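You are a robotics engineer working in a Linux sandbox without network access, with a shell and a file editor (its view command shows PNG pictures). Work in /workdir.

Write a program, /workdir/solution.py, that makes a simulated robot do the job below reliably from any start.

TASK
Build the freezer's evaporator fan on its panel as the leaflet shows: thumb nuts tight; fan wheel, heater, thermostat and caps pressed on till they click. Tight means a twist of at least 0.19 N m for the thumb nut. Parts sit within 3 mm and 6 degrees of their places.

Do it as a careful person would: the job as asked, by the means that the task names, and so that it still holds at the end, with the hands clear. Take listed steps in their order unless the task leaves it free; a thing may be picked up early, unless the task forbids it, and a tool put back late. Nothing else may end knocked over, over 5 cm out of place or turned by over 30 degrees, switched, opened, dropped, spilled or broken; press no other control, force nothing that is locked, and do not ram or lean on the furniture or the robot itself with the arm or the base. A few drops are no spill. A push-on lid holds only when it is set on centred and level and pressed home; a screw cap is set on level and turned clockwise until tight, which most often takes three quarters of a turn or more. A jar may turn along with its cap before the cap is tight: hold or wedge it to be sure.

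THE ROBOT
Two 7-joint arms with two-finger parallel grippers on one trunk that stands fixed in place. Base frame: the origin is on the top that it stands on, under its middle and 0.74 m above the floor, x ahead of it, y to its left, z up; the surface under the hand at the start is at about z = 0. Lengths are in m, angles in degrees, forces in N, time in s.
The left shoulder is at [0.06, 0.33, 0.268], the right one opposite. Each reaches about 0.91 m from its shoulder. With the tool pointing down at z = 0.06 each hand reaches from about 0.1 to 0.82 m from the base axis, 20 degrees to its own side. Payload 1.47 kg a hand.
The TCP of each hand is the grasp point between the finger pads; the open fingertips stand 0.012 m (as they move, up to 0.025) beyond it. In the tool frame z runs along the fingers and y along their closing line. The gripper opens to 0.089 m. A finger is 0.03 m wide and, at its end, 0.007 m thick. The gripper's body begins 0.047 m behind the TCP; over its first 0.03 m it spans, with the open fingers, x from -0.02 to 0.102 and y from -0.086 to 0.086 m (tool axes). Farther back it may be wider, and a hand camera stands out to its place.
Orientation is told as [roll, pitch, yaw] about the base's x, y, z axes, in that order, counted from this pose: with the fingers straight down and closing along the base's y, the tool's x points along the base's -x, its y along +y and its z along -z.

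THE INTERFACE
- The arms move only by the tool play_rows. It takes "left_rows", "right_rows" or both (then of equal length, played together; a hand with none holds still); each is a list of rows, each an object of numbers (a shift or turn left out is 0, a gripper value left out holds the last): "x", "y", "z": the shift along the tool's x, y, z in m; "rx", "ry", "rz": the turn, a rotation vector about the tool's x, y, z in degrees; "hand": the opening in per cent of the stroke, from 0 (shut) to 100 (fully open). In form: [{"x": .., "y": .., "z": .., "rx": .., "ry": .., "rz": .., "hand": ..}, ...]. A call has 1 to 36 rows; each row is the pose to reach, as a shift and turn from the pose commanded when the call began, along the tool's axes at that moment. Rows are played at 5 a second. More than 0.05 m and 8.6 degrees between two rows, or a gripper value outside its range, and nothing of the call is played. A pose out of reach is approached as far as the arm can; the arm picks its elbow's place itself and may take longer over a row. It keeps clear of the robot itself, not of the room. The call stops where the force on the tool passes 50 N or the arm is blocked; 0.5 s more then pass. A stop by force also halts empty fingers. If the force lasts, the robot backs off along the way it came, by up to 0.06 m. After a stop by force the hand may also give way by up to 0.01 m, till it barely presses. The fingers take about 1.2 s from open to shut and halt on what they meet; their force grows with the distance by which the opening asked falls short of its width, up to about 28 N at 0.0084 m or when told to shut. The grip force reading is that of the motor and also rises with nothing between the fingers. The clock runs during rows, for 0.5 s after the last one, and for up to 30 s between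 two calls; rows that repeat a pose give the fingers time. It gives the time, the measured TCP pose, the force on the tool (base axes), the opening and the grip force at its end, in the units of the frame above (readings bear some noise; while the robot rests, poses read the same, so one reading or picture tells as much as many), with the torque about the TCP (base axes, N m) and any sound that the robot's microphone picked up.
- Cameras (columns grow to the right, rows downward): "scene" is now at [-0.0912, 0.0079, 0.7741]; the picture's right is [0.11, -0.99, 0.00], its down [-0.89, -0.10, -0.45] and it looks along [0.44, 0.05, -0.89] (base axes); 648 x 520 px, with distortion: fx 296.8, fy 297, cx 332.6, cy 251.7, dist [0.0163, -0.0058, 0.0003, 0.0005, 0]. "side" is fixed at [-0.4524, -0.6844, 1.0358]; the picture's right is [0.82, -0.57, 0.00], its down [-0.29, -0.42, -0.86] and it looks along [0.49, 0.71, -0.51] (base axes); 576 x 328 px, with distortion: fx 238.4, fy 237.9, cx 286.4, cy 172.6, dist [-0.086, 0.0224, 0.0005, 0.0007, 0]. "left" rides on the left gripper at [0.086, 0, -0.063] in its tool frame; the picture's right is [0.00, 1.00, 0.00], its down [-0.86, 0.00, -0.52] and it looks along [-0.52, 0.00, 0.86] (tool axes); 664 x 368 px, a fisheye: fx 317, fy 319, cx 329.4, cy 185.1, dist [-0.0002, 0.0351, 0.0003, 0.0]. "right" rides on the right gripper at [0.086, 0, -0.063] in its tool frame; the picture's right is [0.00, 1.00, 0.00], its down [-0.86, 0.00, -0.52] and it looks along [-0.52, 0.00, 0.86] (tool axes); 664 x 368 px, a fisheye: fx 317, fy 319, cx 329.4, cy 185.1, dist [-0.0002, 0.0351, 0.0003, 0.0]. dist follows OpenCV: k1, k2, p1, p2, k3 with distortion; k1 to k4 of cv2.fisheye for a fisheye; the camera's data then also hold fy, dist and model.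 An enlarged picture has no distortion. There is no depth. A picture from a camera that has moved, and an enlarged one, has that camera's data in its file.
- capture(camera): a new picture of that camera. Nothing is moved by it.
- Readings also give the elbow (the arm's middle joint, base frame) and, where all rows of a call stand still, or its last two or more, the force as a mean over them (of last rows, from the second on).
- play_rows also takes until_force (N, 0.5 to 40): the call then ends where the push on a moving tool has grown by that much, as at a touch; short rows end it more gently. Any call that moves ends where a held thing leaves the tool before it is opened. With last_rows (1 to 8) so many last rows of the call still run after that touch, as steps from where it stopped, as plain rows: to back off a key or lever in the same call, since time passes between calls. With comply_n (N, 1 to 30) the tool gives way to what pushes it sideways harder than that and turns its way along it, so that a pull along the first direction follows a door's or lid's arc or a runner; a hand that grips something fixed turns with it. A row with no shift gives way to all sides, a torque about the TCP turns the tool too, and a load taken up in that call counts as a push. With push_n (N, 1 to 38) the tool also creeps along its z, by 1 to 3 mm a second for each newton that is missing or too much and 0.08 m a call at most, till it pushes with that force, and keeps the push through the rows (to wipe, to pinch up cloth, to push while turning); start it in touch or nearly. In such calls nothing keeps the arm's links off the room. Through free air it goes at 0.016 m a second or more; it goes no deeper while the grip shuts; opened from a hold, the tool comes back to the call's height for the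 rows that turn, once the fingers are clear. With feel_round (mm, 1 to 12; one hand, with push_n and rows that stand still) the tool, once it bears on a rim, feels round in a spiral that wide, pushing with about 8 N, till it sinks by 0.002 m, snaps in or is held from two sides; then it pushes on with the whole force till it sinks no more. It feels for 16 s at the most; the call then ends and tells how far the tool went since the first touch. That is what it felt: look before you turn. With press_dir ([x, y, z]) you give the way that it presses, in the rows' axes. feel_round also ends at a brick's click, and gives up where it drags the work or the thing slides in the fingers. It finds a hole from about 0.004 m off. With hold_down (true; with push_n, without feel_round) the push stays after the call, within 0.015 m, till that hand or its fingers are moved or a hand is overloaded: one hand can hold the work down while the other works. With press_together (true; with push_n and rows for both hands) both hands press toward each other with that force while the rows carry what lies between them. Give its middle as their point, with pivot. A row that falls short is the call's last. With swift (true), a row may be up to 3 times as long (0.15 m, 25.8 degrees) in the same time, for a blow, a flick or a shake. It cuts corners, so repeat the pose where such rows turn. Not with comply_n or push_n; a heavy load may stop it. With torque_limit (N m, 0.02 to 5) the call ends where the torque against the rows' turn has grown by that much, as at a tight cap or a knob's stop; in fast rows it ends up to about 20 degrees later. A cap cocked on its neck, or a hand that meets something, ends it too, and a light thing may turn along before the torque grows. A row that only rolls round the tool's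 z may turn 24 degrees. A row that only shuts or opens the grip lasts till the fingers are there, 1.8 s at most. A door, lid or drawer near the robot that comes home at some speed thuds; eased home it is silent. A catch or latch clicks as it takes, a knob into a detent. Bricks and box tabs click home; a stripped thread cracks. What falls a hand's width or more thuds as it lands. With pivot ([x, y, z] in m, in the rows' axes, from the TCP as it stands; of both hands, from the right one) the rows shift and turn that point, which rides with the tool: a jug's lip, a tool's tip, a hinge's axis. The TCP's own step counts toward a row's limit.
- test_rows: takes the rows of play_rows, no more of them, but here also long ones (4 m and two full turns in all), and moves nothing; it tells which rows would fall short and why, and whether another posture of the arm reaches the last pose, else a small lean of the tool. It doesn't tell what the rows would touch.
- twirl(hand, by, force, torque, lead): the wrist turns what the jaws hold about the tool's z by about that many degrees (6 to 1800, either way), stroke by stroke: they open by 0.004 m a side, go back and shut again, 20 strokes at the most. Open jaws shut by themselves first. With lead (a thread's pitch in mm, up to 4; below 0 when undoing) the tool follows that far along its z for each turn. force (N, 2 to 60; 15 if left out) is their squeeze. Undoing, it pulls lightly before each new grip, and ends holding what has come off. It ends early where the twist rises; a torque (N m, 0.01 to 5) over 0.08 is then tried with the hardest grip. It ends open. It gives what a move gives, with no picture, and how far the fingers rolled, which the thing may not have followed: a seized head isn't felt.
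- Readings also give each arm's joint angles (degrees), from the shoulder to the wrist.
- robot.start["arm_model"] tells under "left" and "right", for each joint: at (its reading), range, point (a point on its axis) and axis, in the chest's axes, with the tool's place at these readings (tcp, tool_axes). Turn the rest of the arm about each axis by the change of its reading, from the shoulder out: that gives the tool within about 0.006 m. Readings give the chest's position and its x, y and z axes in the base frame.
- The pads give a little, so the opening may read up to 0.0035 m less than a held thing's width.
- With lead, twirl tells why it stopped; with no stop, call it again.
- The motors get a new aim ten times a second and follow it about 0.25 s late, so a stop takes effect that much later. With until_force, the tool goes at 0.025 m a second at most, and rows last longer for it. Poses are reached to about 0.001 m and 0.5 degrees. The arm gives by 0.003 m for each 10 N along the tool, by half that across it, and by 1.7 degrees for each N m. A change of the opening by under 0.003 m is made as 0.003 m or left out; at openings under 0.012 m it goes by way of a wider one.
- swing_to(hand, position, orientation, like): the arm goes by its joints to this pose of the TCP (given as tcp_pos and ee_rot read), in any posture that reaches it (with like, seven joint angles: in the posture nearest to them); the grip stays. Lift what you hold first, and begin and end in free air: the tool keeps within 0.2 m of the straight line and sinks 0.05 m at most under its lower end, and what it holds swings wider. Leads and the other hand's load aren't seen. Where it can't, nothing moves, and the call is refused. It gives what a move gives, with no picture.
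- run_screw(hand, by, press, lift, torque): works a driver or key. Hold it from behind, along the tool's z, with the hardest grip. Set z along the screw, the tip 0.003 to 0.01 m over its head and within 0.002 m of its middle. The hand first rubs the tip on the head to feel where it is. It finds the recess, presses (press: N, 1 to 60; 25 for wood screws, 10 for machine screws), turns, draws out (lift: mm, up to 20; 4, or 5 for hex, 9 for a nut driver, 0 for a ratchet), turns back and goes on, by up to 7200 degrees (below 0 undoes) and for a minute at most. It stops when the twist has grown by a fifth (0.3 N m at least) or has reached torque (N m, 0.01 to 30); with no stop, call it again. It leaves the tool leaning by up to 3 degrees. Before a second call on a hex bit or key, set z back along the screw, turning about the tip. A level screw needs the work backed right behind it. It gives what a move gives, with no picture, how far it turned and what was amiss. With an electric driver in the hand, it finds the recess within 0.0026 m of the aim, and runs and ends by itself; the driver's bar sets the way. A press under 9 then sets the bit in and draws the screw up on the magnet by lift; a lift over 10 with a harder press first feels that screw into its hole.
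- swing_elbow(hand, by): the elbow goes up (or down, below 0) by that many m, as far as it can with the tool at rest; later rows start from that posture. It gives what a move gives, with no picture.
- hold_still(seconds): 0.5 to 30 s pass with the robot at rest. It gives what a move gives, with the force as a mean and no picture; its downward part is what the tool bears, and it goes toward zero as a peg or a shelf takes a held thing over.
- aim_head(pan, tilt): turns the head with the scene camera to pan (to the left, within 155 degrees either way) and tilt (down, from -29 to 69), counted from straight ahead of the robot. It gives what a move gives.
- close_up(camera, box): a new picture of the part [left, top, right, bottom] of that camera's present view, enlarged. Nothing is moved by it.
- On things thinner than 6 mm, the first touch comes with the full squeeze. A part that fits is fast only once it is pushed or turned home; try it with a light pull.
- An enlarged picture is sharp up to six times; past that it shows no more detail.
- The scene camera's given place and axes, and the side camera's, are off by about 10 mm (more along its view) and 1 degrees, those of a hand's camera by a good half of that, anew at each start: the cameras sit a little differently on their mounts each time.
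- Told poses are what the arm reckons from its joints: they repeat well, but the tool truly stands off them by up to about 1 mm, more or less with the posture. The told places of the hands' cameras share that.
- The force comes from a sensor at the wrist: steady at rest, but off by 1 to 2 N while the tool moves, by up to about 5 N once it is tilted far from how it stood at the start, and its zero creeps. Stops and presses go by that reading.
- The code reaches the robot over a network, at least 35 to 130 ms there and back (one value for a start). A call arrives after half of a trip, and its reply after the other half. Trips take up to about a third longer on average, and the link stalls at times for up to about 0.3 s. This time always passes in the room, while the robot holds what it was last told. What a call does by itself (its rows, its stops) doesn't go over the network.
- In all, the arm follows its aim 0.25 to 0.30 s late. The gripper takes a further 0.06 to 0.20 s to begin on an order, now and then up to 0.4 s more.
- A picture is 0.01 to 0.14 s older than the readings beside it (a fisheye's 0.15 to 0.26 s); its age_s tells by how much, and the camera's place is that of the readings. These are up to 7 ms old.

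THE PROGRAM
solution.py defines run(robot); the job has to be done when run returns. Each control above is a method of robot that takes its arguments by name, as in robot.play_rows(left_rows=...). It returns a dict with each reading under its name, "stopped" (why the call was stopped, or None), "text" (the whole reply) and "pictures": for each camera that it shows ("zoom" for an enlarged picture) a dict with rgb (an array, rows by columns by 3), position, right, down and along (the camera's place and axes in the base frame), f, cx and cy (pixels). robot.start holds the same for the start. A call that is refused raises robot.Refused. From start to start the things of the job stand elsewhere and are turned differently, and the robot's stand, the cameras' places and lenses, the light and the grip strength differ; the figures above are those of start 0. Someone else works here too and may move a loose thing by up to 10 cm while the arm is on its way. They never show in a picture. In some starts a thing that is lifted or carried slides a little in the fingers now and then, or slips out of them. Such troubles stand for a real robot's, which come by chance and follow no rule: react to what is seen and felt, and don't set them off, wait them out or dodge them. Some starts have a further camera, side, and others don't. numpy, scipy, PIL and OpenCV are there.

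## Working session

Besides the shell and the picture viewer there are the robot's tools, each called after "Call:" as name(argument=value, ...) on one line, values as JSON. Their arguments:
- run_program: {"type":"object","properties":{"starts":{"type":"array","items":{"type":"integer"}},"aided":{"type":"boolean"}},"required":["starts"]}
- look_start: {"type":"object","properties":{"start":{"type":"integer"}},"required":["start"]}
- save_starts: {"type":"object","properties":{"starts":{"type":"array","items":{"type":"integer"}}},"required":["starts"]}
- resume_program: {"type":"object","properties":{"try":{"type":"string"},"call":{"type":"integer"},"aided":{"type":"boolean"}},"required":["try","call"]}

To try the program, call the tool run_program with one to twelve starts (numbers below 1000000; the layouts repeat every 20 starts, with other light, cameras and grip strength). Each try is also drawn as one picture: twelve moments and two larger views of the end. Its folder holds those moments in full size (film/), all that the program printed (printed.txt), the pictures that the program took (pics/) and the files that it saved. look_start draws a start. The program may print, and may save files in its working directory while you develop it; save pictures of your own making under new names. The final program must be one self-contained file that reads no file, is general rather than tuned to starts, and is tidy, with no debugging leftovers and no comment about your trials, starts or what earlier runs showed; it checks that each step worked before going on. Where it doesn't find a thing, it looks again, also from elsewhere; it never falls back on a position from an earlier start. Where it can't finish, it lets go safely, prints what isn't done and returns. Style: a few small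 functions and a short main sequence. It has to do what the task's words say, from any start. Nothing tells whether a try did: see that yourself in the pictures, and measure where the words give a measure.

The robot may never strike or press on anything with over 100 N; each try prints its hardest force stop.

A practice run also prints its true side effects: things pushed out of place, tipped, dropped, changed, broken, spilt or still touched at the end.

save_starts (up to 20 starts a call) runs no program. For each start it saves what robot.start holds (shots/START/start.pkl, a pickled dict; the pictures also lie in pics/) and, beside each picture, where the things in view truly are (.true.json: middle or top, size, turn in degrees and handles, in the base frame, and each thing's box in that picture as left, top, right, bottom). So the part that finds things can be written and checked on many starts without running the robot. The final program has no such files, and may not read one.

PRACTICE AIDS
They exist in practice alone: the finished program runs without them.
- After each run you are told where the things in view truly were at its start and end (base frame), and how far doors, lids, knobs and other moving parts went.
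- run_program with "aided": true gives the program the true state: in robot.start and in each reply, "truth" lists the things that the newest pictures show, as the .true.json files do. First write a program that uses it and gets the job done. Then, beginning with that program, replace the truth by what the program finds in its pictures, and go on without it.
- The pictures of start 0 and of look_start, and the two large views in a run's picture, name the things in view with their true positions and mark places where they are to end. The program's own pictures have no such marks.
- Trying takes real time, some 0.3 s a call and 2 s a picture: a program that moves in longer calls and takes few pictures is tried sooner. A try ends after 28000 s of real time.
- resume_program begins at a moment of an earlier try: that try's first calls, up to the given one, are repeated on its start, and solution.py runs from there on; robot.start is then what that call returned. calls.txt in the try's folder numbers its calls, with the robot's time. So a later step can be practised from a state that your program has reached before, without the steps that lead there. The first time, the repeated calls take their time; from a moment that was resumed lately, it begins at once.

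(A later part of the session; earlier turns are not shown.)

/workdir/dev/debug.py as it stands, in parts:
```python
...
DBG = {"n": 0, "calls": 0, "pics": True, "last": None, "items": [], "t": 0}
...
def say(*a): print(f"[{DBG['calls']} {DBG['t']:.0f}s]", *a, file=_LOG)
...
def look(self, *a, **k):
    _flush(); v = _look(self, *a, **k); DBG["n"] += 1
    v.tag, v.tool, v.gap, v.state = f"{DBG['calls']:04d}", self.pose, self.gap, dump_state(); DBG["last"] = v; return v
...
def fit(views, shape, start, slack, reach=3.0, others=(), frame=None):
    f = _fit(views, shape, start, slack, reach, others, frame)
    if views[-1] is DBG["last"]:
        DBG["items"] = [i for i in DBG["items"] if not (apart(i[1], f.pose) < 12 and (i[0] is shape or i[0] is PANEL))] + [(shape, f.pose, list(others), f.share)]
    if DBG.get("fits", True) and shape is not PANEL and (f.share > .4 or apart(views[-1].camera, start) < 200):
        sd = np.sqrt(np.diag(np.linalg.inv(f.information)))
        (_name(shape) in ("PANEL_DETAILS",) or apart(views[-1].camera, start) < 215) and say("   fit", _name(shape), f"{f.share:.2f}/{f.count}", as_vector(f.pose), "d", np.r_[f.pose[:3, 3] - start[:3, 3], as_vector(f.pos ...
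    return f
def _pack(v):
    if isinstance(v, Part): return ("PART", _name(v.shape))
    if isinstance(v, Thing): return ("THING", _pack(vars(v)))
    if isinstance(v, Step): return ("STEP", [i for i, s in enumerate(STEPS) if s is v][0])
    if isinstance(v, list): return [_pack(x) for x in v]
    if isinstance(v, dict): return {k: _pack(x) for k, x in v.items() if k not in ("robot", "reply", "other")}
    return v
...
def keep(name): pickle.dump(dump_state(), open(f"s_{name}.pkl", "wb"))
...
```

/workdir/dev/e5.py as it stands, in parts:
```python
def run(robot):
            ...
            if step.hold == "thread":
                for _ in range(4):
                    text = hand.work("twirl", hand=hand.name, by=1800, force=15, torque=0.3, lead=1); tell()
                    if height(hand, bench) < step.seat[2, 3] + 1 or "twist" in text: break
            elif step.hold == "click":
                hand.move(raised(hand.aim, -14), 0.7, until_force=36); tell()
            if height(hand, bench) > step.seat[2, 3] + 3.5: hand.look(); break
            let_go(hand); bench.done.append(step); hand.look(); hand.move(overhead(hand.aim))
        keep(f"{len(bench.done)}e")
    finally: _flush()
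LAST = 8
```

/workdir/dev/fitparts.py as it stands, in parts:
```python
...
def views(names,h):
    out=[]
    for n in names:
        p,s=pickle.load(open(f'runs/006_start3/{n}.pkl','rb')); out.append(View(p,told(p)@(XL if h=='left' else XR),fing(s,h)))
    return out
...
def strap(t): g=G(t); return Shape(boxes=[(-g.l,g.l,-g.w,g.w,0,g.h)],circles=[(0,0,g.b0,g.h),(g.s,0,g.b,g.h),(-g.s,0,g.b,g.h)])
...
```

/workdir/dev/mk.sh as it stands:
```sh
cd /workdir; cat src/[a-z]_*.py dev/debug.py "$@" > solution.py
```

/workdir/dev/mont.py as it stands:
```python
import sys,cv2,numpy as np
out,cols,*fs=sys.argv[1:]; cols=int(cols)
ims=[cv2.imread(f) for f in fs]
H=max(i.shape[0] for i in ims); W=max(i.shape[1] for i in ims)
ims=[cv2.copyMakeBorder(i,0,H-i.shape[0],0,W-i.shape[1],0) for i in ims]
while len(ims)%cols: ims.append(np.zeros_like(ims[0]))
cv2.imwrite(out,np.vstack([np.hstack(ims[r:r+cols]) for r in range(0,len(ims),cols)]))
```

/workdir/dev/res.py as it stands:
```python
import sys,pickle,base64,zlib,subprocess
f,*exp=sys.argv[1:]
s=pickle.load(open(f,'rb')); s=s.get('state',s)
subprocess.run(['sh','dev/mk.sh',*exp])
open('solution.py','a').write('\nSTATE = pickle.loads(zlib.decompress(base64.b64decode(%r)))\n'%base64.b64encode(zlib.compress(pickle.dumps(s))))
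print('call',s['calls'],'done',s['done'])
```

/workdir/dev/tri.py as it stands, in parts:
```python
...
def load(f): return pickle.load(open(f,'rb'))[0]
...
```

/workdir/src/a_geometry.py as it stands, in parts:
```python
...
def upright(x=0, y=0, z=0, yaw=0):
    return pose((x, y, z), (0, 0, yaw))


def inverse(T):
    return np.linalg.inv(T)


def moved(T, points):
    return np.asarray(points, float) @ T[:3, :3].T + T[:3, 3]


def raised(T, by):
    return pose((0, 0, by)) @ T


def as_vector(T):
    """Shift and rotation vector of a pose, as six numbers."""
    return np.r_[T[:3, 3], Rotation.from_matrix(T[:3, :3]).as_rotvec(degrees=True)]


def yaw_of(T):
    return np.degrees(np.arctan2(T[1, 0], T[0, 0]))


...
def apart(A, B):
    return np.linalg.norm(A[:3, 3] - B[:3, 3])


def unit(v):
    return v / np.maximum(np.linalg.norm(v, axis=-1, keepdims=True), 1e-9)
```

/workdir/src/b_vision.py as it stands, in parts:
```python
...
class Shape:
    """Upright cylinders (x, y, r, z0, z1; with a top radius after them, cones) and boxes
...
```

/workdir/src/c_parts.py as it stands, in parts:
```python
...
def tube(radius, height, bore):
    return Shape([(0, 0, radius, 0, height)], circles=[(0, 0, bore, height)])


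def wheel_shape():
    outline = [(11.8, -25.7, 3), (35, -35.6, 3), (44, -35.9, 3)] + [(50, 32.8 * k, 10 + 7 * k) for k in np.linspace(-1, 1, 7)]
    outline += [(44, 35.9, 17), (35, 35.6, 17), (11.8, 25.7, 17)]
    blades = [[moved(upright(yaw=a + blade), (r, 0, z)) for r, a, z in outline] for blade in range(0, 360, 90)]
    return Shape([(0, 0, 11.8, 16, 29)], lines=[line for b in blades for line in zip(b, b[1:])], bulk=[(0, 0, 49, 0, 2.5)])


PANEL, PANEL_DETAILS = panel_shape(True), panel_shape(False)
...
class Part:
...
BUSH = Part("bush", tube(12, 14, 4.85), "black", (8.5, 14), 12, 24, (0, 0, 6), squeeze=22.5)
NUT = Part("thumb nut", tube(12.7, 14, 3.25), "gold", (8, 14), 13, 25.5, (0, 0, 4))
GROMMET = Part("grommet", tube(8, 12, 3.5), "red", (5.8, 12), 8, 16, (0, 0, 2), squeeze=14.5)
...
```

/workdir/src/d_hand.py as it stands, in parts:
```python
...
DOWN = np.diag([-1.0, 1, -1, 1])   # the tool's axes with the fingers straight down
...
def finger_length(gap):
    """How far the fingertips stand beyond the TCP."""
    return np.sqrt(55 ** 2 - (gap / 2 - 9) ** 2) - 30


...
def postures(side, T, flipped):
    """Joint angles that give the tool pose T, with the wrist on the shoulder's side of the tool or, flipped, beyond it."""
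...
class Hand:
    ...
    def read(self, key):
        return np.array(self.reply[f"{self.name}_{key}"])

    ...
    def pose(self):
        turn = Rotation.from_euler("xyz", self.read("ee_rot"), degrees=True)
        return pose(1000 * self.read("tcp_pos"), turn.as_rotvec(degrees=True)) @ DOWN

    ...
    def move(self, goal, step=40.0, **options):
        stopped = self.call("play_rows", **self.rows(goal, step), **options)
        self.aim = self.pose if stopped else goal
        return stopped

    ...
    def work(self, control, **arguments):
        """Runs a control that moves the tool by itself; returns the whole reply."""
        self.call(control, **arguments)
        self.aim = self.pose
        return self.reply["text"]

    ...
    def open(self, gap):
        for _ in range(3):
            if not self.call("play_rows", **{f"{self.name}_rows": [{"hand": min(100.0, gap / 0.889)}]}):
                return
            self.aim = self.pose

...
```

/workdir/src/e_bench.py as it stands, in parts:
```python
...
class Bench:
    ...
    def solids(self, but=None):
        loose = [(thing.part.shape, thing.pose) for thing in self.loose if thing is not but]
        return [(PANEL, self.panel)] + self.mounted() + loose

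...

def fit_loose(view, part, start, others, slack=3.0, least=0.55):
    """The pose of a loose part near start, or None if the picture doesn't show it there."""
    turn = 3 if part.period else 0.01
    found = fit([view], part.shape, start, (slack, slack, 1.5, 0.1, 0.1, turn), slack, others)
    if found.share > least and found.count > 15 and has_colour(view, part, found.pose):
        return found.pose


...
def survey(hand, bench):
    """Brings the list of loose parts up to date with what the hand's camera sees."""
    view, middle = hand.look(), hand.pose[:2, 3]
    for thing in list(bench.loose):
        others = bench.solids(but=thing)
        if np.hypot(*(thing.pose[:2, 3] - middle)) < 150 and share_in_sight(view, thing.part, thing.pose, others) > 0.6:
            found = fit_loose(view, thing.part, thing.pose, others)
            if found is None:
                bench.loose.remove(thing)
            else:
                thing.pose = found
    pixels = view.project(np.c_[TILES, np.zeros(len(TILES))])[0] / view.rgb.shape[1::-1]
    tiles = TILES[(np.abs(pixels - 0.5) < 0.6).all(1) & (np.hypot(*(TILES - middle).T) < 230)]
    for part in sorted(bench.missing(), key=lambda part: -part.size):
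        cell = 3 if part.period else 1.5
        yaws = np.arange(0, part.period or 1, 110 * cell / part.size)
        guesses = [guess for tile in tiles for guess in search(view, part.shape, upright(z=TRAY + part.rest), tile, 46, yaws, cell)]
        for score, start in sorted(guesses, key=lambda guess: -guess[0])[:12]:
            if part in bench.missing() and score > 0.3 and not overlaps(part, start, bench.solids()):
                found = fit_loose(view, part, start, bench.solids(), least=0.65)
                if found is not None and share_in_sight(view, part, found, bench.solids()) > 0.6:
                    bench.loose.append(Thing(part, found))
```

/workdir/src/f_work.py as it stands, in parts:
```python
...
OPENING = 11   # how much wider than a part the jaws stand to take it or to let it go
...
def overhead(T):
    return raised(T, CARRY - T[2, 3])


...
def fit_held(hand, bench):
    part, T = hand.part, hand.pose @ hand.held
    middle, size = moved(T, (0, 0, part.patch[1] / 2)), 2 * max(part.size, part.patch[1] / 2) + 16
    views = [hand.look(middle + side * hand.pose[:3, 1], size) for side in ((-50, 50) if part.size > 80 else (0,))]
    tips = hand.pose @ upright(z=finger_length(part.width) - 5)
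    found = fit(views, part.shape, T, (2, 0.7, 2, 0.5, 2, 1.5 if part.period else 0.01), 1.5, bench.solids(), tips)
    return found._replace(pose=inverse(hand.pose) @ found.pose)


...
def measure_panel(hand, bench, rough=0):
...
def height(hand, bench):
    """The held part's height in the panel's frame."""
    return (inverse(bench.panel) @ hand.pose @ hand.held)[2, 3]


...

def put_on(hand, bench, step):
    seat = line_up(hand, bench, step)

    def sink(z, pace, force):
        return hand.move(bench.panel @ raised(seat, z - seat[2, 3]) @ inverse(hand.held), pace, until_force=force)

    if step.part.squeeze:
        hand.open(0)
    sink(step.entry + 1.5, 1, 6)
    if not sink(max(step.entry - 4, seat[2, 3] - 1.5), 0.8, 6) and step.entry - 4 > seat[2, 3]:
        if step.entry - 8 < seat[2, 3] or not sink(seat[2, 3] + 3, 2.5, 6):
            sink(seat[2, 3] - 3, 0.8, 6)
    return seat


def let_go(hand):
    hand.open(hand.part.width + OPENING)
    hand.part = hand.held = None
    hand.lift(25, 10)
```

```bash
cd /workdir; python3 dev/mont.py viz/a.png 3 runs/015_start3/v0{207,218,228}.jpg; python3 - <<'EOF'
import json
for t in json.load(open('/workdir/shots/3/pics/000_scene.true.json'))['things']: print(t['name'],t['size'],end='; ')
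EOF
```

```text
fan panel [0.29, 0.19, 0.145]; motor bush [0.024, 0.024, 0.014]; motor bush [0.024, 0.024, 0.014]; fan motor [0.048, 0.072, 0.091]; long spacer [0.014, 0.014, 0.056]; long spacer [0.014, 0.014, 0.056]; motor strap [0.116, 0.024, 0.009]; fan guard [0.144, 0.144, 0.016]; red grommet [0.016, 0.016, 0.012]; red grommet [0.016, 0.016, 0.012]; red grommet [0.016, 0.016, 0.012]; red grommet [0.016, 0.016, 0.012]; thumb nut [0.026, 0.026, 0.014]; thumb nut [0.026, 0.026, 0.014]; evaporator fan wheel [0.1, 0.1, 0.03]; push cap [0.015, 0.015, 0.019]; 
```

View /workdir/viz/a.png

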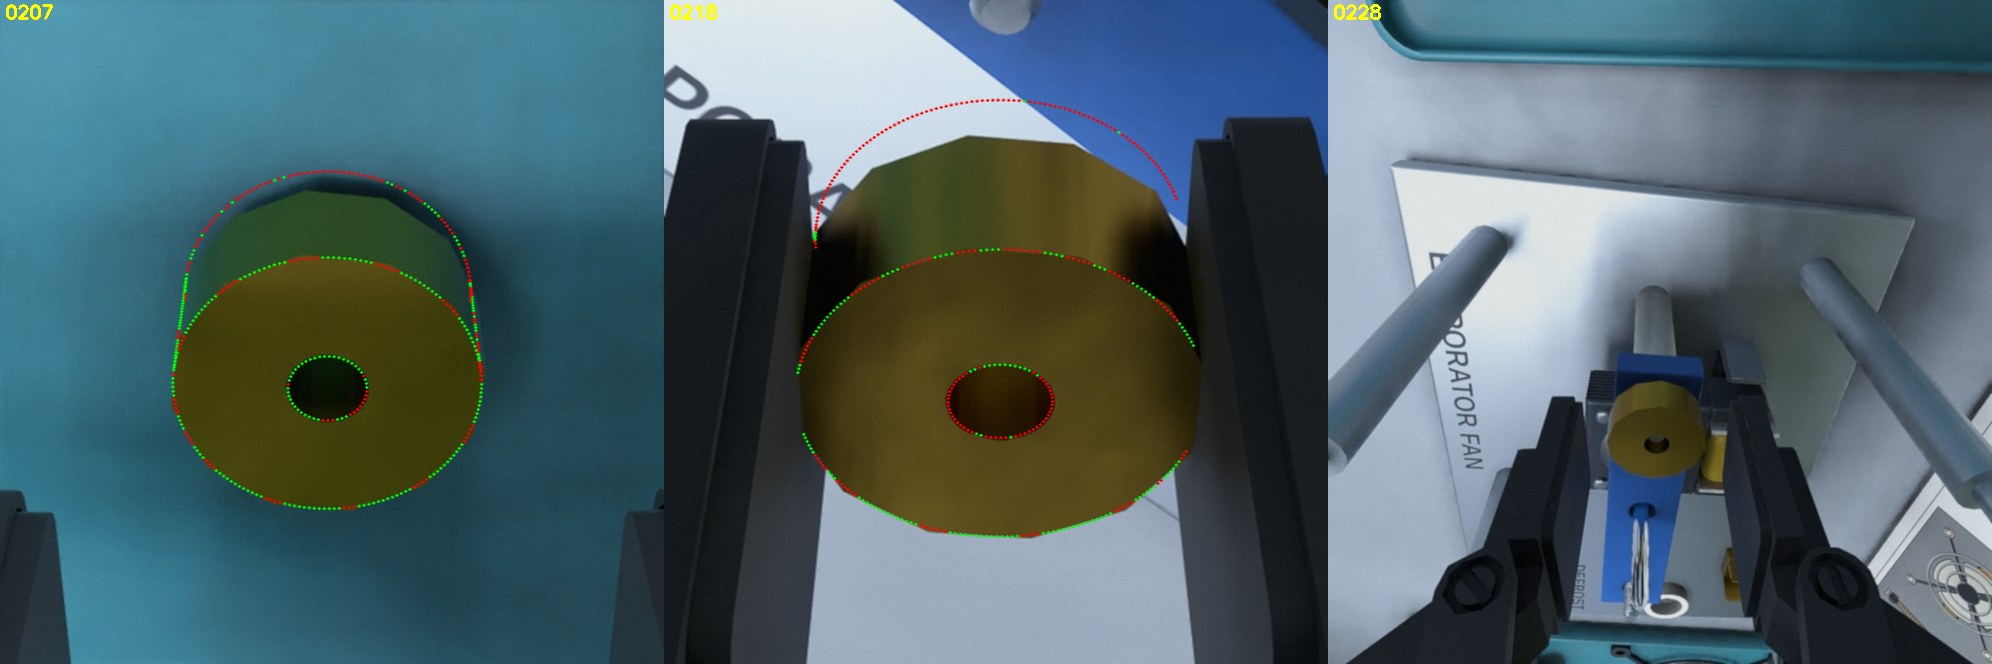

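```bash
cd /workdir; python3 - <<'EOF'
def sub(f, a, b):
    s=open(f).read(); assert a in s, (f,a); open(f,'w').write(s.replace(a,b))
sub('src/c_parts.py','''def wheel_shape():''','''def nut_shape():
    corners = [(13 * np.cos(a), 13 * np.sin(a)) for a in np.radians(range(0, 361, 30))]
    lines = [((*a, z), (*b, z)) for a, b in zip(corners, corners[1:]) for z in (3, 14)]
    return Shape(circles=[(0, 0, 3.1, 14)], lines=lines, bulk=[(0, 0, 12.6, 3, 14)])


def wheel_shape():''')
sub('src/c_parts.py','''NUT = Part("thumb nut", tube(12.7, 14, 3.25), "gold", (8, 14), 13, 25.5, (0, 0, 4))''','''NUT = Part("thumb nut", nut_shape(), "gold", (8, 14), 13, 25.5, (0, 0, 3), 30)''')
sub('src/e_bench.py','cell = 3 if part.period else 1.5','cell = 3 if part.size > 40 else 1.5')
sub('src/e_bench.py','''    turn = 3 if part.period else 0.01
    found = fit([view], part.shape, start, (slack, slack, 1.5, 0.1, 0.1, turn), slack, others)
''','''    found = fit_part([view], part, [start], (slack, slack, 1.5, 0.1, 0.1), slack, others)
''')
sub('src/e_bench.py','''def fit_loose(''','''def fit_part(views, part, starts, slack, reach, others, frame=None):
    """The best fit of a part from any of these starts; slack leaves out the turn about its axis."""
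    if part is NUT:
        starts = [start @ upright(yaw=turn) for start in starts for turn in (0, 10, 20)]
    turn = 170 / part.size if part.period else 0.01
    return max((fit(views, part.shape, start, (*slack, turn), reach, others, frame) for start in starts), key=lambda f: f.share)


def fit_loose(''')
sub('src/f_work.py','''fit(views, part.shape, T, (2, 0.7, 2, 0.5, 2, 1.5 if part.period else 0.01), 1.5, bench.solids(), tips)''','''fit_part(views, part, [T], (2, 0.7, 2, 0.5, 2), 1.5, bench.solids(), tips)''')
open('src/f_work.py','a').write('''

def measure_seated(hand, bench, step, seat, heights):
    """The part's pose against its seat, looked for at these heights over it; None if it isn't seen."""
    part = step.part
    measure_panel(hand, bench)
    starts = [bench.panel @ raised(seat, z) for z in heights]
    view = hand.look(moved(starts[0], (0, 0, part.patch[1] / 2)), 2 * max(part.size, part.patch[1] / 2) + 20 + max(heights))
    found = fit_part([view], part, starts, (1, 1, 2, 2, 2), 1.5, bench.solids())
    if found.share > 0.5 and found.count > 30:
        return inverse(bench.panel @ seat) @ found.pose


def tighten(hand, bench, step, seat):
    """Runs a nut down its stud and tightens it; tells whether it is tight on the strap."""
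    grip, tight = hand.held, 0
    for _ in range(10):
        text = hand.work("twirl", hand=hand.name, by=720, force=15, torque=0.3, lead=1.5)
        hand.part = None
        found = measure_seated(hand, bench, step, seat, range(0, 13, 2))
        if found is None:
            return False
        tight = tight + 1 if "torque" in hand.reply["stopped"] and found[2, 3] < 1.2 else 0
        if tight == 2:
            return True
        turn = yaw_of(inverse(bench.panel @ seat) @ hand.pose @ DOWN)
        hand.move(bench.panel @ seat @ upright(z=found[2, 3] + NUT.tips[2] + finger_length(NUT.width), yaw=turn) @ DOWN, 3)
    return False
''')
sub('src/f_work.py','''tight = tight + 1 if "torque" in hand.reply["stopped"] and''','''tight = tight + 1 if "torque" in (hand.reply["stopped"] or "") and''')
sub('src/f_work.py','''def let_go(hand):
    hand.open(hand.part.width + OPENING)''','''def let_go(hand, part):
    hand.open(part.width + OPENING)''')
s=open('dev/e5.py').read()
a=s.index('            put_on(hand'); b=s.index('        keep(f"{len(bench.done)}e")')
s=s[:a]+'''            seat = put_on(hand, bench, step)
            def tell(): say("height", height(hand, bench), step.seat[2, 3], as_vector(inverse(bench.panel @ seat) @ hand.pose @ hand.held))
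            tell(); DBG["bench"].seat = seat; keep(f"{len(bench.done)}p")
            if step.hold == "thread": say("TIGHT", tighten(hand, bench, step, seat))
            else:
                if step.hold == "click":
                    hand.move(raised(hand.aim, -18), 0.7, until_force=36); tell()
                if height(hand, bench) > step.seat[2, 3] + 6: hand.look(); break
            let_go(hand, step.part)
            f = measure_seated(hand, bench, step, seat, (0, 3, -3)); say("SEATED", f is not None and as_vector(f))
            bench.done.append(step); hand.move(overhead(hand.aim))
'''+s[b:]
s=s.replace('LAST = 8','LAST = 20')
open('dev/e5.py','w').write(s)
sub('dev/debug.py','''    if DBG.get("fits", True) and shape is not PANEL and (f.share > .4 or apart(views[-1].camera, start) < 200):''','''    if DBG.get("fits", True) and shape is PANEL_DETAILS:''')
sub('dev/debug.py','''def _pack(v):''','''_fit_part = fit_part
def fit_part(views, part, starts, *a, **k):
    f = _fit_part(views, part, starts, *a, **k); start = starts[0]
    if views[-1] is DBG["last"]: DBG["items"] = [i for i in DBG["items"] if not (apart(i[1], f.pose) < 15 and i[0] is part.shape)] + [(part.shape, f.pose, list(a[2]), f.share)]
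    if DBG.get("fits", True) and apart(views[-1].camera, start) < 215:
        say("   fit", part.name, f"{f.share:.2f}/{f.count}", as_vector(f.pose), "d", np.r_[f.pose[:3, 3] - start[:3, 3], as_vector(f.pose @ inverse(start))[3:]])
    return f
def _pack(v):''')
EOF
python3 dev/res.py runs/014_start3/s_6.pkl dev/e5.py
```

```text
call 201 done 6
```

Call:
resume_program(try="014_start3", call=201)

```text
start 3: the program crashed; ended at 571 s after 74 calls; force stops 0; side effects: fan nut is still touched; picture: runs/016_start3/film.png
truly, at the start (base frame, m): fan panel middle [0.294, 0.031, 0.073], turned -87.0 degrees; motor bush middle [0.312, 0.434, 0.011], turned -81.0 degrees; motor bush middle [0.321, 0.377, 0.011], turned -81.0 degrees; fan motor middle [0.367, 0.298, 0.053], turned -81.0 degrees; long spacer middle [0.371, 0.445, 0.032], turned -81.0 degrees; long spacer middle [0.379, 0.39, 0.032], turned -81.0 degrees; motor strap middle [0.221, 0.301, 0.009], turned -81.0 degrees; fan guard middle [0.376, -0.24, 0.012], turned -90.0 degrees; red grommet middle [0.251, -0.379, 0.01], turned -62.0 degrees; red grommet middle [0.238, -0.332, 0.01], turned -115.0 degrees; red grommet middle [0.221, -0.298, 0.01], turned -90.0 degrees; red grommet middle [0.184, -0.296, 0.01], turned 157.0 degrees; thumb nut middle [0.255, 0.422, 0.011], turned -81.0 degrees; thumb nut middle [0.2, 0.414, 0.011], turned -81.0 degrees; evaporator fan wheel middle [0.22, -0.214, 0.019], turned -90.0 degrees; push cap middle [0.271, 0.339, 0.014], turned -81.0 degrees
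truly, at the end (base frame, m): fan panel middle [0.294, 0.031, 0.073], turned -87.0 degrees; motor bush middle [0.291, 0.086, 0.019], turned 176.0 degrees; motor bush middle [0.291, 0.086, 0.061], turned -169.0 degrees; fan motor middle [0.305, 0.087, 0.063], turned -86.0 degrees; long spacer middle [0.288, 0.133, 0.04], turned -154.0 degrees; long spacer middle [0.294, 0.041, 0.04], turned -79.0 degrees; motor strap middle [0.291, 0.087, 0.073], turned -87.0 degrees; fan guard middle [0.376, -0.24, 0.012], turned -90.0 degrees; red grommet middle [0.251, -0.379, 0.01], turned -62.0 degrees; red grommet middle [0.238, -0.332, 0.01], turned -115.0 degrees; red grommet middle [0.221, -0.298, 0.01], turned -90.0 degrees; red grommet middle [0.184, -0.296, 0.01], turned 157.0 degrees; thumb nut middle [0.288, 0.132, 0.084], turned -30.0 degrees; thumb nut middle [0.442, 0.409, 0.537], turned -91.0 degrees; evaporator fan wheel middle [0.22, -0.214, 0.019], turned -90.0 degrees; push cap middle [0.27, 0.339, 0.014], turned -81.0 degrees
Traceback (most recent call last):
  File "solution.py", line 1018, in run
    seat = put_on(hand, bench, step)
  File "solution.py", line 856, in put_on
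    seat = line_up(hand, bench, step)
  File "solution.py", line 845, in line_up
    seat = seats[arrive(hand, goals, step.part.width + OPENING, obstacles(bench), facing_away)]
                 ~~~~~~^^^^^^^^^^^^^^^^^^^^^^^^^^^^^^^^^^^^^^^^^^^^^^^^^^^^^^^^^^^^^^^^^^^^^^^
  File "solution.py", line 755, in arrive
    raise Trouble("the arm can't get there")
<run_path>.Trouble: the arm can't get there
```

```bash
cd /workdir; cat runs/016_start3/printed.txt; grep "=====\|height\|twirl\|SEATED\|TIGHT\|REFUSED\|test\|TOUCH\|sound\|click\|: 36" runs/016_start3/log.txt | cut -c1-300
```

```text
Traceback (most recent call last):
  File "solution.py", line 1018, in run
    seat = put_on(hand, bench, step)
  File "solution.py", line 856, in put_on
    seat = line_up(hand, bench, step)
  File "solution.py", line 845, in line_up
    seat = seats[arrive(hand, goals, step.part.width + OPENING, obstacles(bench), facing_away)]
                 ~~~~~~^^^^^^^^^^^^^^^^^^^^^^^^^^^^^^^^^^^^^^^^^^^^^^^^^^^^^^^^^^^^^^^^^^^^^^^
  File "solution.py", line 755, in arrive
    raise Trouble("the arm can't get there")
<run_path>.Trouble: the arm can't get there
[201 0s] ===== thumb nut
[224 338s] play_rows left {'until_force': 6} [289.  132.6 115.7] [-0.8, 0.7, -87.3] F [-0.3, 0.0, 0.4] gap 25.6  stopped in row 8 (left hand): TOUCH
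[224 338s] height 86.87889001265422 77.0 [ 0.14  0.17  9.88 -0.14  0.1   0.18]
[225 381s] twirl left {'by': 720, 'force': 15, 'torque': 0.3, 'lead': 1.5} [289.  130.7 114.1] [0.5, -0.6, 92.2] F [-0.4, -0.1, 0.0] gap 38.4  fingers rolled: 720.0 strokes: 5
[229 436s] twirl left {'by': 720, 'force': 15, 'torque': 0.3, 'lead': 1.5} [288.7 131.3 107.9] [-0.2, 0.7, 91.9] F [-0.1, 0.0, 0.2] gap 38.4  fingers rolled: 720.0 strokes: 5
[233 490s] twirl left {'by': 720, 'force': 15, 'torque': 0.3, 'lead': 1.5} [288.8 131.3 107. ] [-0.3, -0.3, 91.8] F [-0.1, 0.0, 0.2] gap 38.4  fingers rolled: 720.0 strokes: 5
[237 528s] twirl left {'by': 720, 'force': 15, 'torque': 0.3, 'lead': 1.5} [289.  131.5 106.4] [0.1, 0.1, -141.2] F [0.1, 0.1, -0.1] gap 38.8  fingers rolled: 205.0 strokes: 4 stopped: the twist at the wrist rose to the torque asked for
[241 544s] twirl left {'by': 720, 'force': 15, 'torque': 0.3, 'lead': 1.5} [288.9 131.2 105. ] [0.1, 0.0, -143.5] F [-0.1, -0.1, 0.3] gap 36.0  fingers rolled: 1.0 strokes: 2 stopped: the twist at the wrist rose to the torque asked for
[243 544s] TIGHT True
[247 548s] SEATED [-0.71 -1.75 -1.43 -0.79  0.51 -3.87]
[248 551s] ===== thumb nut
[260 567s] REFUSED swing_to {'hand': 'left', 'position': [0.2936199831233355, 0.03898593718906133, 0.245], 'orientation': [-0.027122564756768105, 0.8252836637078322, -43.11764758197328]} it found no way there; nothing moved
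[261 567s] REFUSED swing_to {'hand': 'left', 'position': [0.2937369172613176, 0.03923106070598095, 0.245], 'orientation': [0.05305552842663226, 1.1340271532600277, -133.11583277468316]} it found no way there; nothing moved
[262 567s] REFUSED swing_to {'hand': 'left', 'position': [0.29386510453583425, 0.03886900304526081, 0.245], 'orientation': [-0.33590603874887187, 0.9054316774031176, 46.877244954119256]} it found no way there; nothing moved
[263 567s] REFUSED swing_to {'hand': 'left', 'position': [0.29365499029286907, 0.039174760098250314, 0.245], 'orientation': [0.08415106919415942, 1.0214874545540251, -103.11546987156498]} it found no way there; nothing moved
[264 567s] REFUSED swing_to {'hand': 'left', 'position': [0.29361218942779793, 0.03908503866399274, 0.245], 'orientation': [0.05480218048379022, 0.9084801036567597, -73.11618612932742]} it found no way there; nothing moved
[265 567s] REFUSED swing_to {'hand': 'left', 'position': [0.29398203867381634, 0.03911412656218044, 0.245], 'orientation': [-0.25575556811399014, 1.2141828547944749, 136.87828346175638]} it found no way there; nothing moved
[267 570s] REFUSED swing_to {'hand': 'left', 'position': [0.2937369172613176, 0.03923106070598095, 0.245], 'orientation': [0.05305552842663226, 1.1340271532600277, -133.11583277468316]} it found no way there; nothing moved
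[268 570s] REFUSED swing_to {'hand': 'left', 'position': [0.422, 0.406, 0.537], 'orientation': [89.99999999999999, 0.0, -89.99999999999999]} it found no way there; nothing moved
[269 570s] REFUSED swing_to {'hand': 'left', 'position': [0.29398203867381634, 0.03911412656218044, 0.245], 'orientation': [-0.25575556811399014, 1.2141828547944749, 136.87828346175638]} it found no way there; nothing moved
[270 570s] REFUSED swing_to {'hand': 'left', 'position': [0.422, 0.406, 0.537], 'orientation': [89.99999999999999, 0.0, -89.99999999999999]} it found no way there; nothing moved
[271 570s] REFUSED swing_to {'hand': 'left', 'position': [0.29386510453583425, 0.03886900304526081, 0.245], 'orientation': [-0.33590603874887187, 0.9054316774031176, 46.877244954119256]} it found no way there; nothing moved
[272 570s] REFUSED swing_to {'hand': 'left', 'position': [0.422, 0.406, 0.537], 'orientation': [89.99999999999999, 0.0, -89.99999999999999]} it found no way there; nothing moved
[273 570s] REFUSED swing_to {'hand': 'left', 'position': [0.2939898323693539, 0.03901502508724902, 0.245], 'orientation': [-0.33768006655576305, 1.130978513400155, 106.87682894361508]} it found no way there; nothing moved
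[274 570s] REFUSED swing_to {'hand': 'left', 'position': [0.2939470315042828, 0.03892530365299146, 0.245], 'orientation': [-0.36701514404779817, 1.0179673186171307, 76.87650083489245]} it found no way there; nothing moved
[275 570s] REFUSED swing_to {'hand': 'left', 'position': [0.29383601806810955, 0.039238854784809866, 0.245], 'orientation': [-0.03015789863049295, 1.2159430398048598, -163.11731716073456]} it found no way there; nothing moved
```

```bash
cd /workdir; grep "fit\|swing_to left\|gap 3" runs/016_start3/log.txt | grep -v REFUSED| cut -c1-170; python3 dev/mont.py viz/a.png 3 runs/016_start3/v0{207,218,227,243,246,247}.jpg; cat > /tmp/k.py <<'EOF'
exec(open('/workdir/dev/lib.py').read())
for yaw in (-43,-133,47): print(np.round(postures(1,upright(293.6,39,245,yaw)@DOWN,True)))
EOF
python3 /tmp/k.py
```

```text
[202 312s] swing_to left  [254.3 424.  245.4] [-0.1, 0.0, -0.1] F [-0.1, -0.3, -0.1] gap 35.6 [ 31 -30 -39 136 161 -70   3]
[205 313s] play_rows left  [254.3 424.  245.4] [-0.1, 0.0, -0.1] F [-0.2, -0.3, -0.1] gap 35.6 
[206 315s] play_rows left  [254.6 424.   71.1] [-0.2, -0.1, 5.0] F [-0.5, -0.4, -0.1] gap 35.6 
[207 315s]    fit thumb nut 0.95/280 [255.8  423.31   3.05   0.04  -0.13   7.83] d [ 0.96 -1.03 -0.19  0.03 -0.13  2.81]
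[208 319s] play_rows left {'until_force': 6} [256.  423.1  30.3] [0.0, -0.2, 8.0] F [-0.6, 0.0, 0.3] gap 35.6 
[210 320s]    fit thumb nut 0.91/309 [257.55 423.9    2.99   0.78  -1.06   8.19] d [ 1.75  0.59 -0.06  0.81 -0.87  0.36]
[213 327s] swing_to left  [288.6 131.3 245.1] [-0.4, 0.6, -27.1] F [-0.4, 0.3, -0.2] gap 25.6 [132 -24 -73 119 156 -70  42]
[215 327s]    fit thumb nut 0.82/309 [290.07 130.69 216.87   0.38  -0.45   2.79] d [ 0.23 -0.16 -0.26  0.01 -0.26 29.7 ]
[216 327s]    fit PANEL_DETAILS 0.75/603 [292.09  86.04   0.61   0.23  -0.15 -87.15] d [-0.22  0.2   0.13  0.08  0.1  -0.02]
[218 330s]    fit thumb nut 0.82/311 [288.76 133.25 117.62   0.34   0.04   2.25] d [-0.42  0.78  0.67  0.15  0.42 29.56]
[219 330s]    fit PANEL_DETAILS 0.81/561 [291.82  86.08   0.4    0.23  -0.17 -87.2 ] d [-0.27  0.04 -0.21 -0.02 -0.01 -0.05]
[221 333s]    fit thumb nut 0.85/310 [289.08 131.15  93.48  -0.47  -0.6  -25.89] d [ 0.04 -0.82 -0.62 -0.52 -0.21  1.06]
[222 333s]    fit PANEL_DETAILS 0.80/331 [291.56  85.27   0.9    0.11  -0.18 -86.97] d [-0.26 -0.81  0.5  -0.08  0.07  0.23]
[225 381s] twirl left {'by': 720, 'force': 15, 'torque': 0.3, 'lead': 1.5} [289.  130.7 114.1] [0.5, -0.6, 92.2] F [-0.4, -0.1, 0.0] gap 38.4  fingers rolled: 720.0 strok
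[226 381s]    fit PANEL_DETAILS 0.72/289 [291.28  85.01   1.6   -0.07  -0.31 -87.01] d [-0.28 -0.26  0.7  -0.21  0.02 -0.04]
[227 381s]    fit thumb nut 0.89/277 [288.54 133.02  81.58   0.35  -0.18 -26.72] d [-0.12  1.74  3.18  0.54 -0.09  0.29]
[228 384s] play_rows left  [288.7 131.2 109.5] [-0.5, 0.4, 92.3] F [-0.2, -0.1, 0.1] gap 38.4 
[229 436s] twirl left {'by': 720, 'force': 15, 'torque': 0.3, 'lead': 1.5} [288.7 131.3 107.9] [-0.2, 0.7, 91.9] F [-0.1, 0.0, 0.2] gap 38.4  fingers rolled: 720.0 stroke
[230 436s]    fit PANEL_DETAILS 0.70/281 [291.35  85.06   1.76  -0.11  -0.41 -87.11] d [ 0.07  0.04  0.16 -0.08 -0.04 -0.1 ]
[231 436s]    fit thumb nut 0.89/259 [288.68 132.97  79.62   0.26  -0.23 -27.57] d [-0.08  1.53  1.13  0.53 -0.08 -0.46]
[232 439s] play_rows left  [288.8 131.1 107.8] [0.3, 0.2, 91.9] F [0.2, 0.3, -0.1] gap 38.4 
[233 490s] twirl left {'by': 720, 'force': 15, 'torque': 0.3, 'lead': 1.5} [288.8 131.3 107. ] [-0.3, -0.3, 91.8] F [-0.1, 0.0, 0.2] gap 38.4  fingers rolled: 720.0 strok
[234 490s]    fit PANEL_DETAILS 0.71/278 [291.38  84.94   1.38  -0.03  -0.34 -87.07] d [ 0.03 -0.12 -0.38  0.09  0.    0.04]
[235 490s]    fit thumb nut 0.90/258 [288.65 132.91  77.4    0.31  -0.31   1.96] d [-0.11  1.71 -0.78  0.41 -0.12 29.03]
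[236 493s] play_rows left  [288.8 131.6 106.2] [-0.3, 0.2, 91.8] F [-0.4, 0.1, 0.2] gap 38.4 
[237 528s] twirl left {'by': 720, 'force': 15, 'torque': 0.3, 'lead': 1.5} [289.  131.5 106.4] [0.1, 0.1, -141.2] F [0.1, 0.1, -0.1] gap 38.8  fingers rolled: 205.0 strok
[238 528s]    fit PANEL_DETAILS 0.65/236 [291.64  85.02   1.23   0.1   -0.23 -87.09] d [ 0.27  0.08 -0.14  0.16 -0.01 -0.02]
[239 528s]    fit thumb nut 0.86/258 [287.91 130.08  77.2   -0.24  -0.26   1.47] d [-1.11 -0.99 -0.97 -0.28  0.03 28.56]
[240 531s] play_rows left  [289.1 131.2 105.2] [0.1, 0.1, -141.2] F [-0.2, 0.0, -0.2] gap 38.8 
[241 544s] twirl left {'by': 720, 'force': 15, 'torque': 0.3, 'lead': 1.5} [288.9 131.2 105. ] [0.1, 0.0, -143.5] F [-0.1, -0.1, 0.3] gap 36.0  fingers rolled: 1.0 stroke
[242 544s]    fit PANEL_DETAILS 0.68/235 [291.72  84.82   1.31   0.09  -0.21 -87.02] d [ 0.08 -0.2   0.08  0.    0.02  0.07]
[243 544s]    fit thumb nut 0.85/258 [287.92 129.93  77.29  -0.21  -0.19  -0.76] d [-1.15 -0.93 -0.95 -0.22  0.08 26.26]
[244 547s] play_rows left  [288.9 131.2 105. ] [0.1, 0.0, -143.5] F [0.0, -0.1, 0.3] gap 36.0 
[245 548s] play_rows left  [288.6 131.2 130.2] [0.1, 0.0, -143.5] F [-0.2, -0.4, -0.3] gap 36.0 
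[246 548s]    fit PANEL_DETAILS 0.74/277 [291.82  84.9    1.54   0.13  -0.21 -87.03] d [ 0.1   0.08  0.23  0.03 -0.02 -0.01]
[247 548s]    fit thumb nut 0.92/321 [287.71 129.67  77.05  -0.64   0.46 -30.9 ] d [-1.42 -1.24 -1.44 -0.45  0.81 -3.87]
[248 551s] play_rows left  [288.8 131.5 245.3] [0.1, 0.1, -143.5] F [0.0, 0.0, -0.2] gap 36.0 
[249 555s] swing_to left  [199.2 416.5 244.6] [-0.1, -0.1, -8.7] F [0.0, -0.4, 0.0] gap 36.0 [ 14 -38 -26 144 164 -72 -10]
[252 556s] play_rows left  [199.3 416.4 244.7] [-0.1, -0.1, -8.8] F [-0.1, -0.4, -0.1] gap 36.0 
[253 558s] play_rows left  [199.1 416.2  71.3] [-0.1, -0.1, -2.2] F [-0.3, -0.2, 0.3] gap 36.0 
[254 558s]    fit thumb nut 0.95/277 [200.39 415.21   2.95  -0.01  -0.11   7.77] d [ 1.27 -0.78 -0.68 -0.   -0.11 -5.1 ]
[255 562s] play_rows left {'until_force': 6} [200.  415.7  30.8] [0.0, 0.0, -7.1] F [-0.3, -0.1, 0.1] gap 36.0 
[257 563s]    fit thumb nut 0.86/293 [201.72 415.84   2.73  -0.34  -0.99  38.99] d [ 1.33  0.63 -0.22 -0.3  -0.89 31.22]
[266 570s] swing_to left  [422.2 406.2 537.5] [89.9, 0.2, -89.8] F [-1.1, 1.1, 0.8] gap 24.4 [ 12 -56 -13 134 155 -11 -77]
[[ -9.  29.  82. 104. 150. -74.  38.]]
[[ -9.  29.  82. 104. 150. -74. -52.]]
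[[ -9.  29.  82. 104. 150. -74. 128.]]
```

View /workdir/viz/a.png

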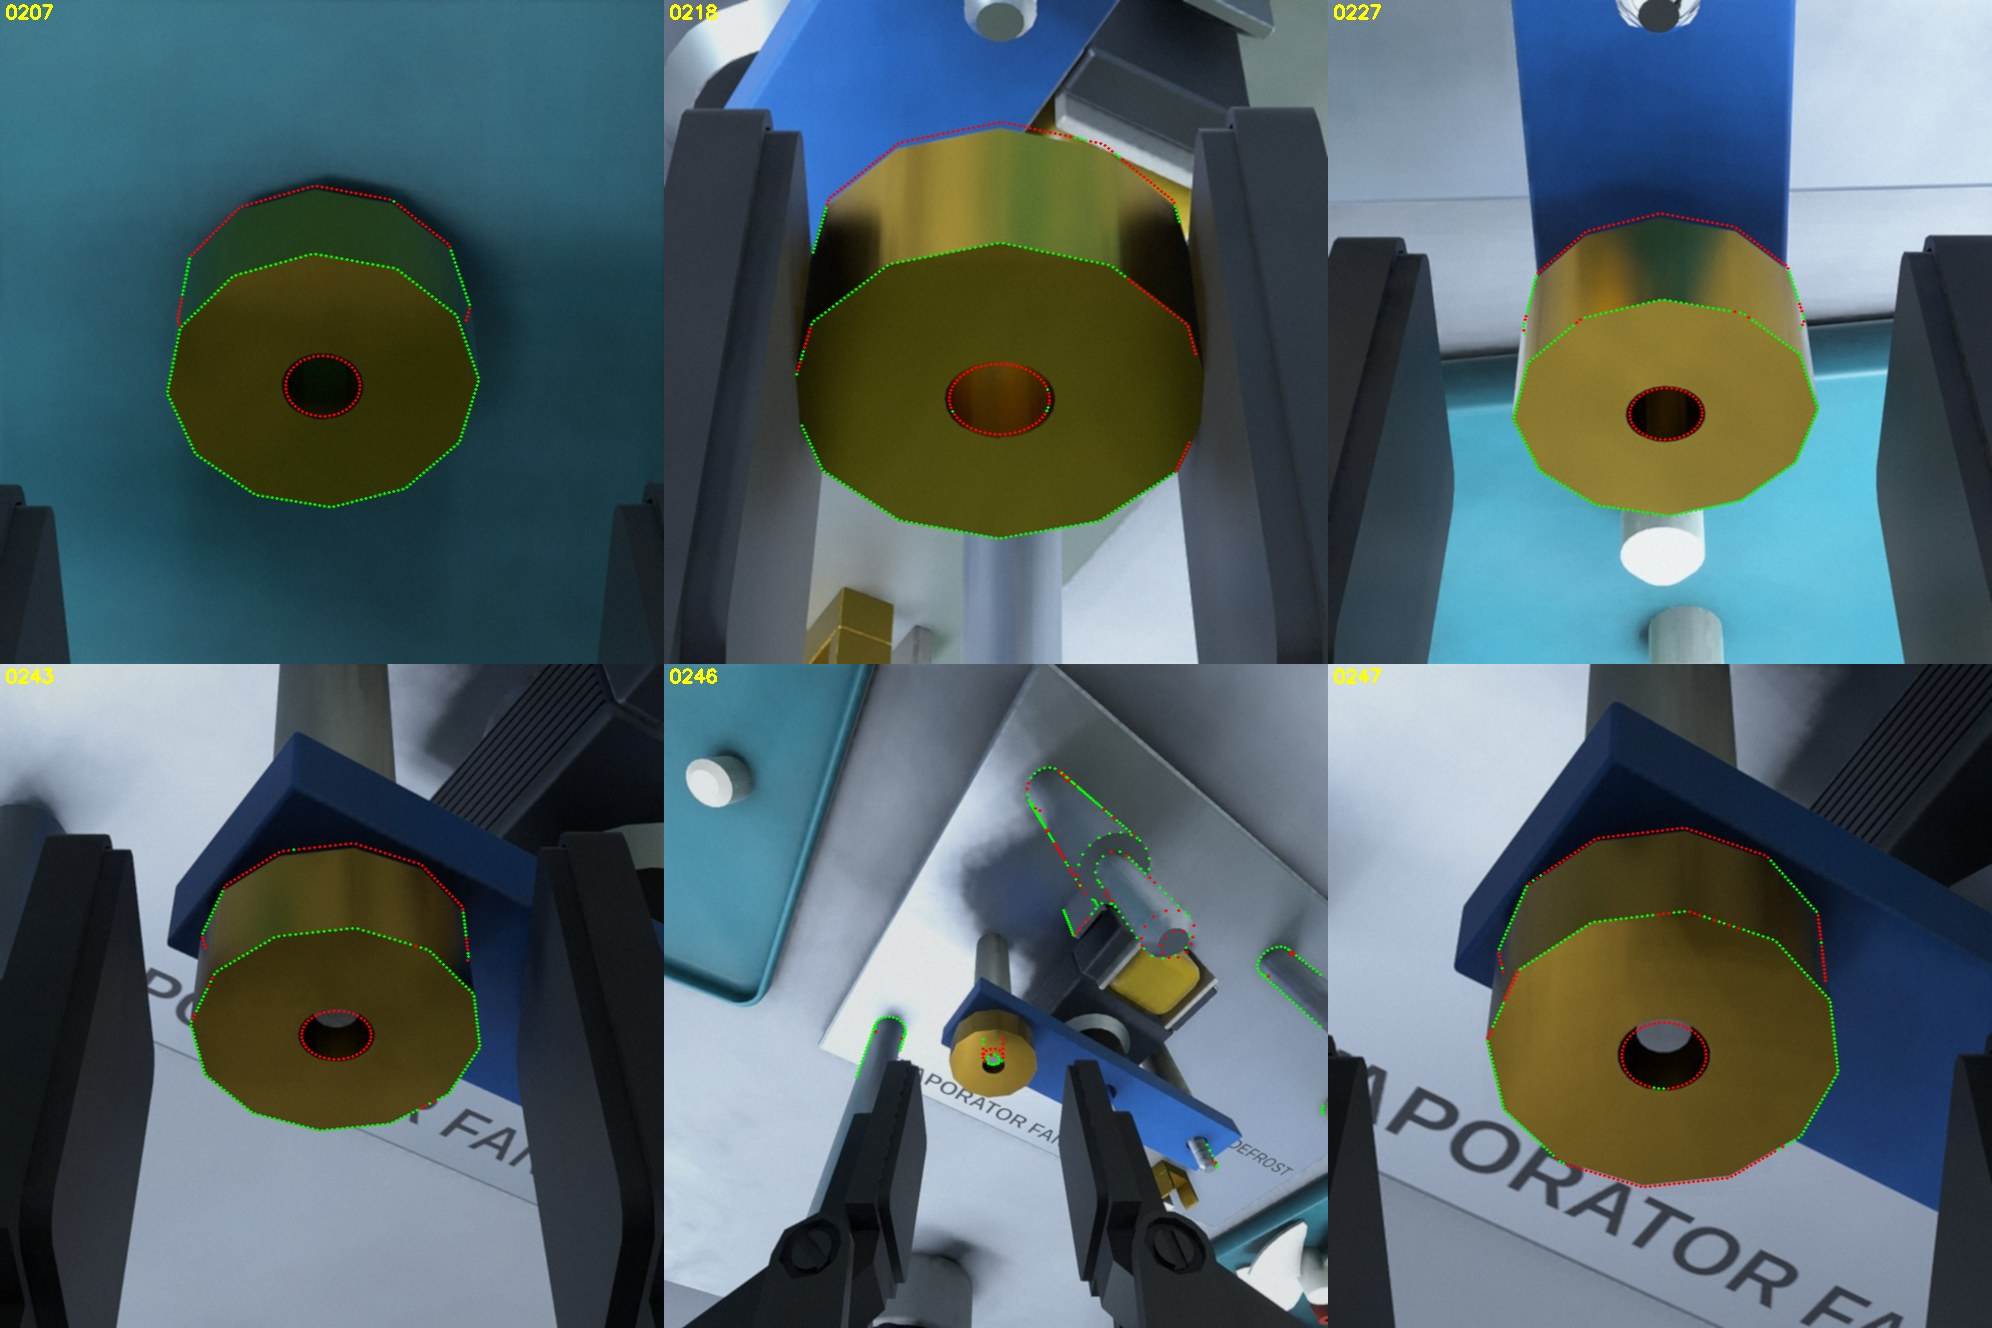

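```bash
cd /workdir; cat > /tmp/k.py <<'EOF'
exec(open('/workdir/dev/lib.py').read())
import sys; sys.path.insert(0,'/workdir/dev'); import kin
def fk(h,q):
    P,R,_=kin.fk(h,q); T=np.eye(4); T[:3,:3]=R; T[:3,3]=P[-1]*1000; return T,P*1000
for h,s in(('left',1),('right',-1)):
    for q in ([0,-60,0,150,0,25,0],[0,-60,0,150,160,-25,0]):
        T,P=fk(h,q); print(q,T[:3,3],Rotation.from_matrix((T@DOWN)[:3,:3]).as_euler('xyz',degrees=True),as_vector(T@DOWN)[3:])
A,B=np.array([0,-60,0,150,0,25,0.]),np.array([0,-60,0,150,160,-25,0.])
for a,V in ((A,B),([47,-27,0,140,0,67,140],A),([47,-27,0,140,0,67,140],B),([31,-30,-38,136,161,-70,4],B),([31,-30,-38,136,161,-70,4],A),([132,-24,-73,119,156,-70,42],B),([132,-24,-73,119,156,-70,42],A),([-9,29,82,104,150,-74,38],B),([-9,29,82,104,150,-74,38],A)):
    Ts=[fk('left',np.array(a)+(V-a)*t)[0][:3,3] for t in np.linspace(0,1,11)]; Ts=np.array(Ts)
    d=unit(Ts[-1]-Ts[0]); print(a,V[4],'dev %.0f'%np.linalg.norm(np.cross(Ts-Ts[0],d),axis=1).max(),'min z %.0f'%Ts[:,2].min(),'max x %.0f'%Ts[:,0].max(), 'y',Ts[:,1].min().round(),Ts[:,1].max().round())
EOF
python3 /tmp/k.py
```

```text
[0, -60, 0, 150, 0, 25, 0] [430.8  330.   501.94] [  0.  65. 180.] [  96.71   -0.   -151.81]
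[0, -60, 0, 150, 160, -25, 0] [366.56 389.23 374.63] [ 40.74 -58.39 -36.26] [ 17.8  -64.31 -11.34]
[0, -60, 0, 150, 0, 25, 0] [ 430.8  -330.    501.94] [  0.  65. 180.] [  96.71   -0.   -151.81]
[0, -60, 0, 150, 160, -25, 0] [ 366.56 -389.23  374.63] [-40.74 -58.39  36.26] [-17.8  -64.31  11.34]
[  0. -60.   0. 150.   0.  25.   0.] 160.0 dev 99 min z 375 max x 433 y 326.0 439.0
[47, -27, 0, 140, 0, 67, 140] 0.0 dev 62 min z 244 max x 440 y 85.0 330.0
[47, -27, 0, 140, 0, 67, 140] 160.0 dev 228 min z 244 max x 471 y 27.0 389.0
[31, -30, -38, 136, 161, -70, 4] 160.0 dev 29 min z 245 max x 367 y 389.0 421.0
[31, -30, -38, 136, 161, -70, 4] 0.0 dev 210 min z 245 max x 466 y 330.0 563.0
[132, -24, -73, 119, 156, -70, 42] 160.0 dev 39 min z 244 max x 375 y 132.0 389.0
[132, -24, -73, 119, 156, -70, 42] 0.0 dev 164 min z 245 max x 558 y 132.0 330.0
[-9, 29, 82, 104, 150, -74, 38] 160.0 dev 73 min z 226 max x 398 y 40.0 389.0
[-9, 29, 82, 104, 150, -74, 38] 0.0 dev 214 min z 241 max x 566 y 40.0 330.0
```

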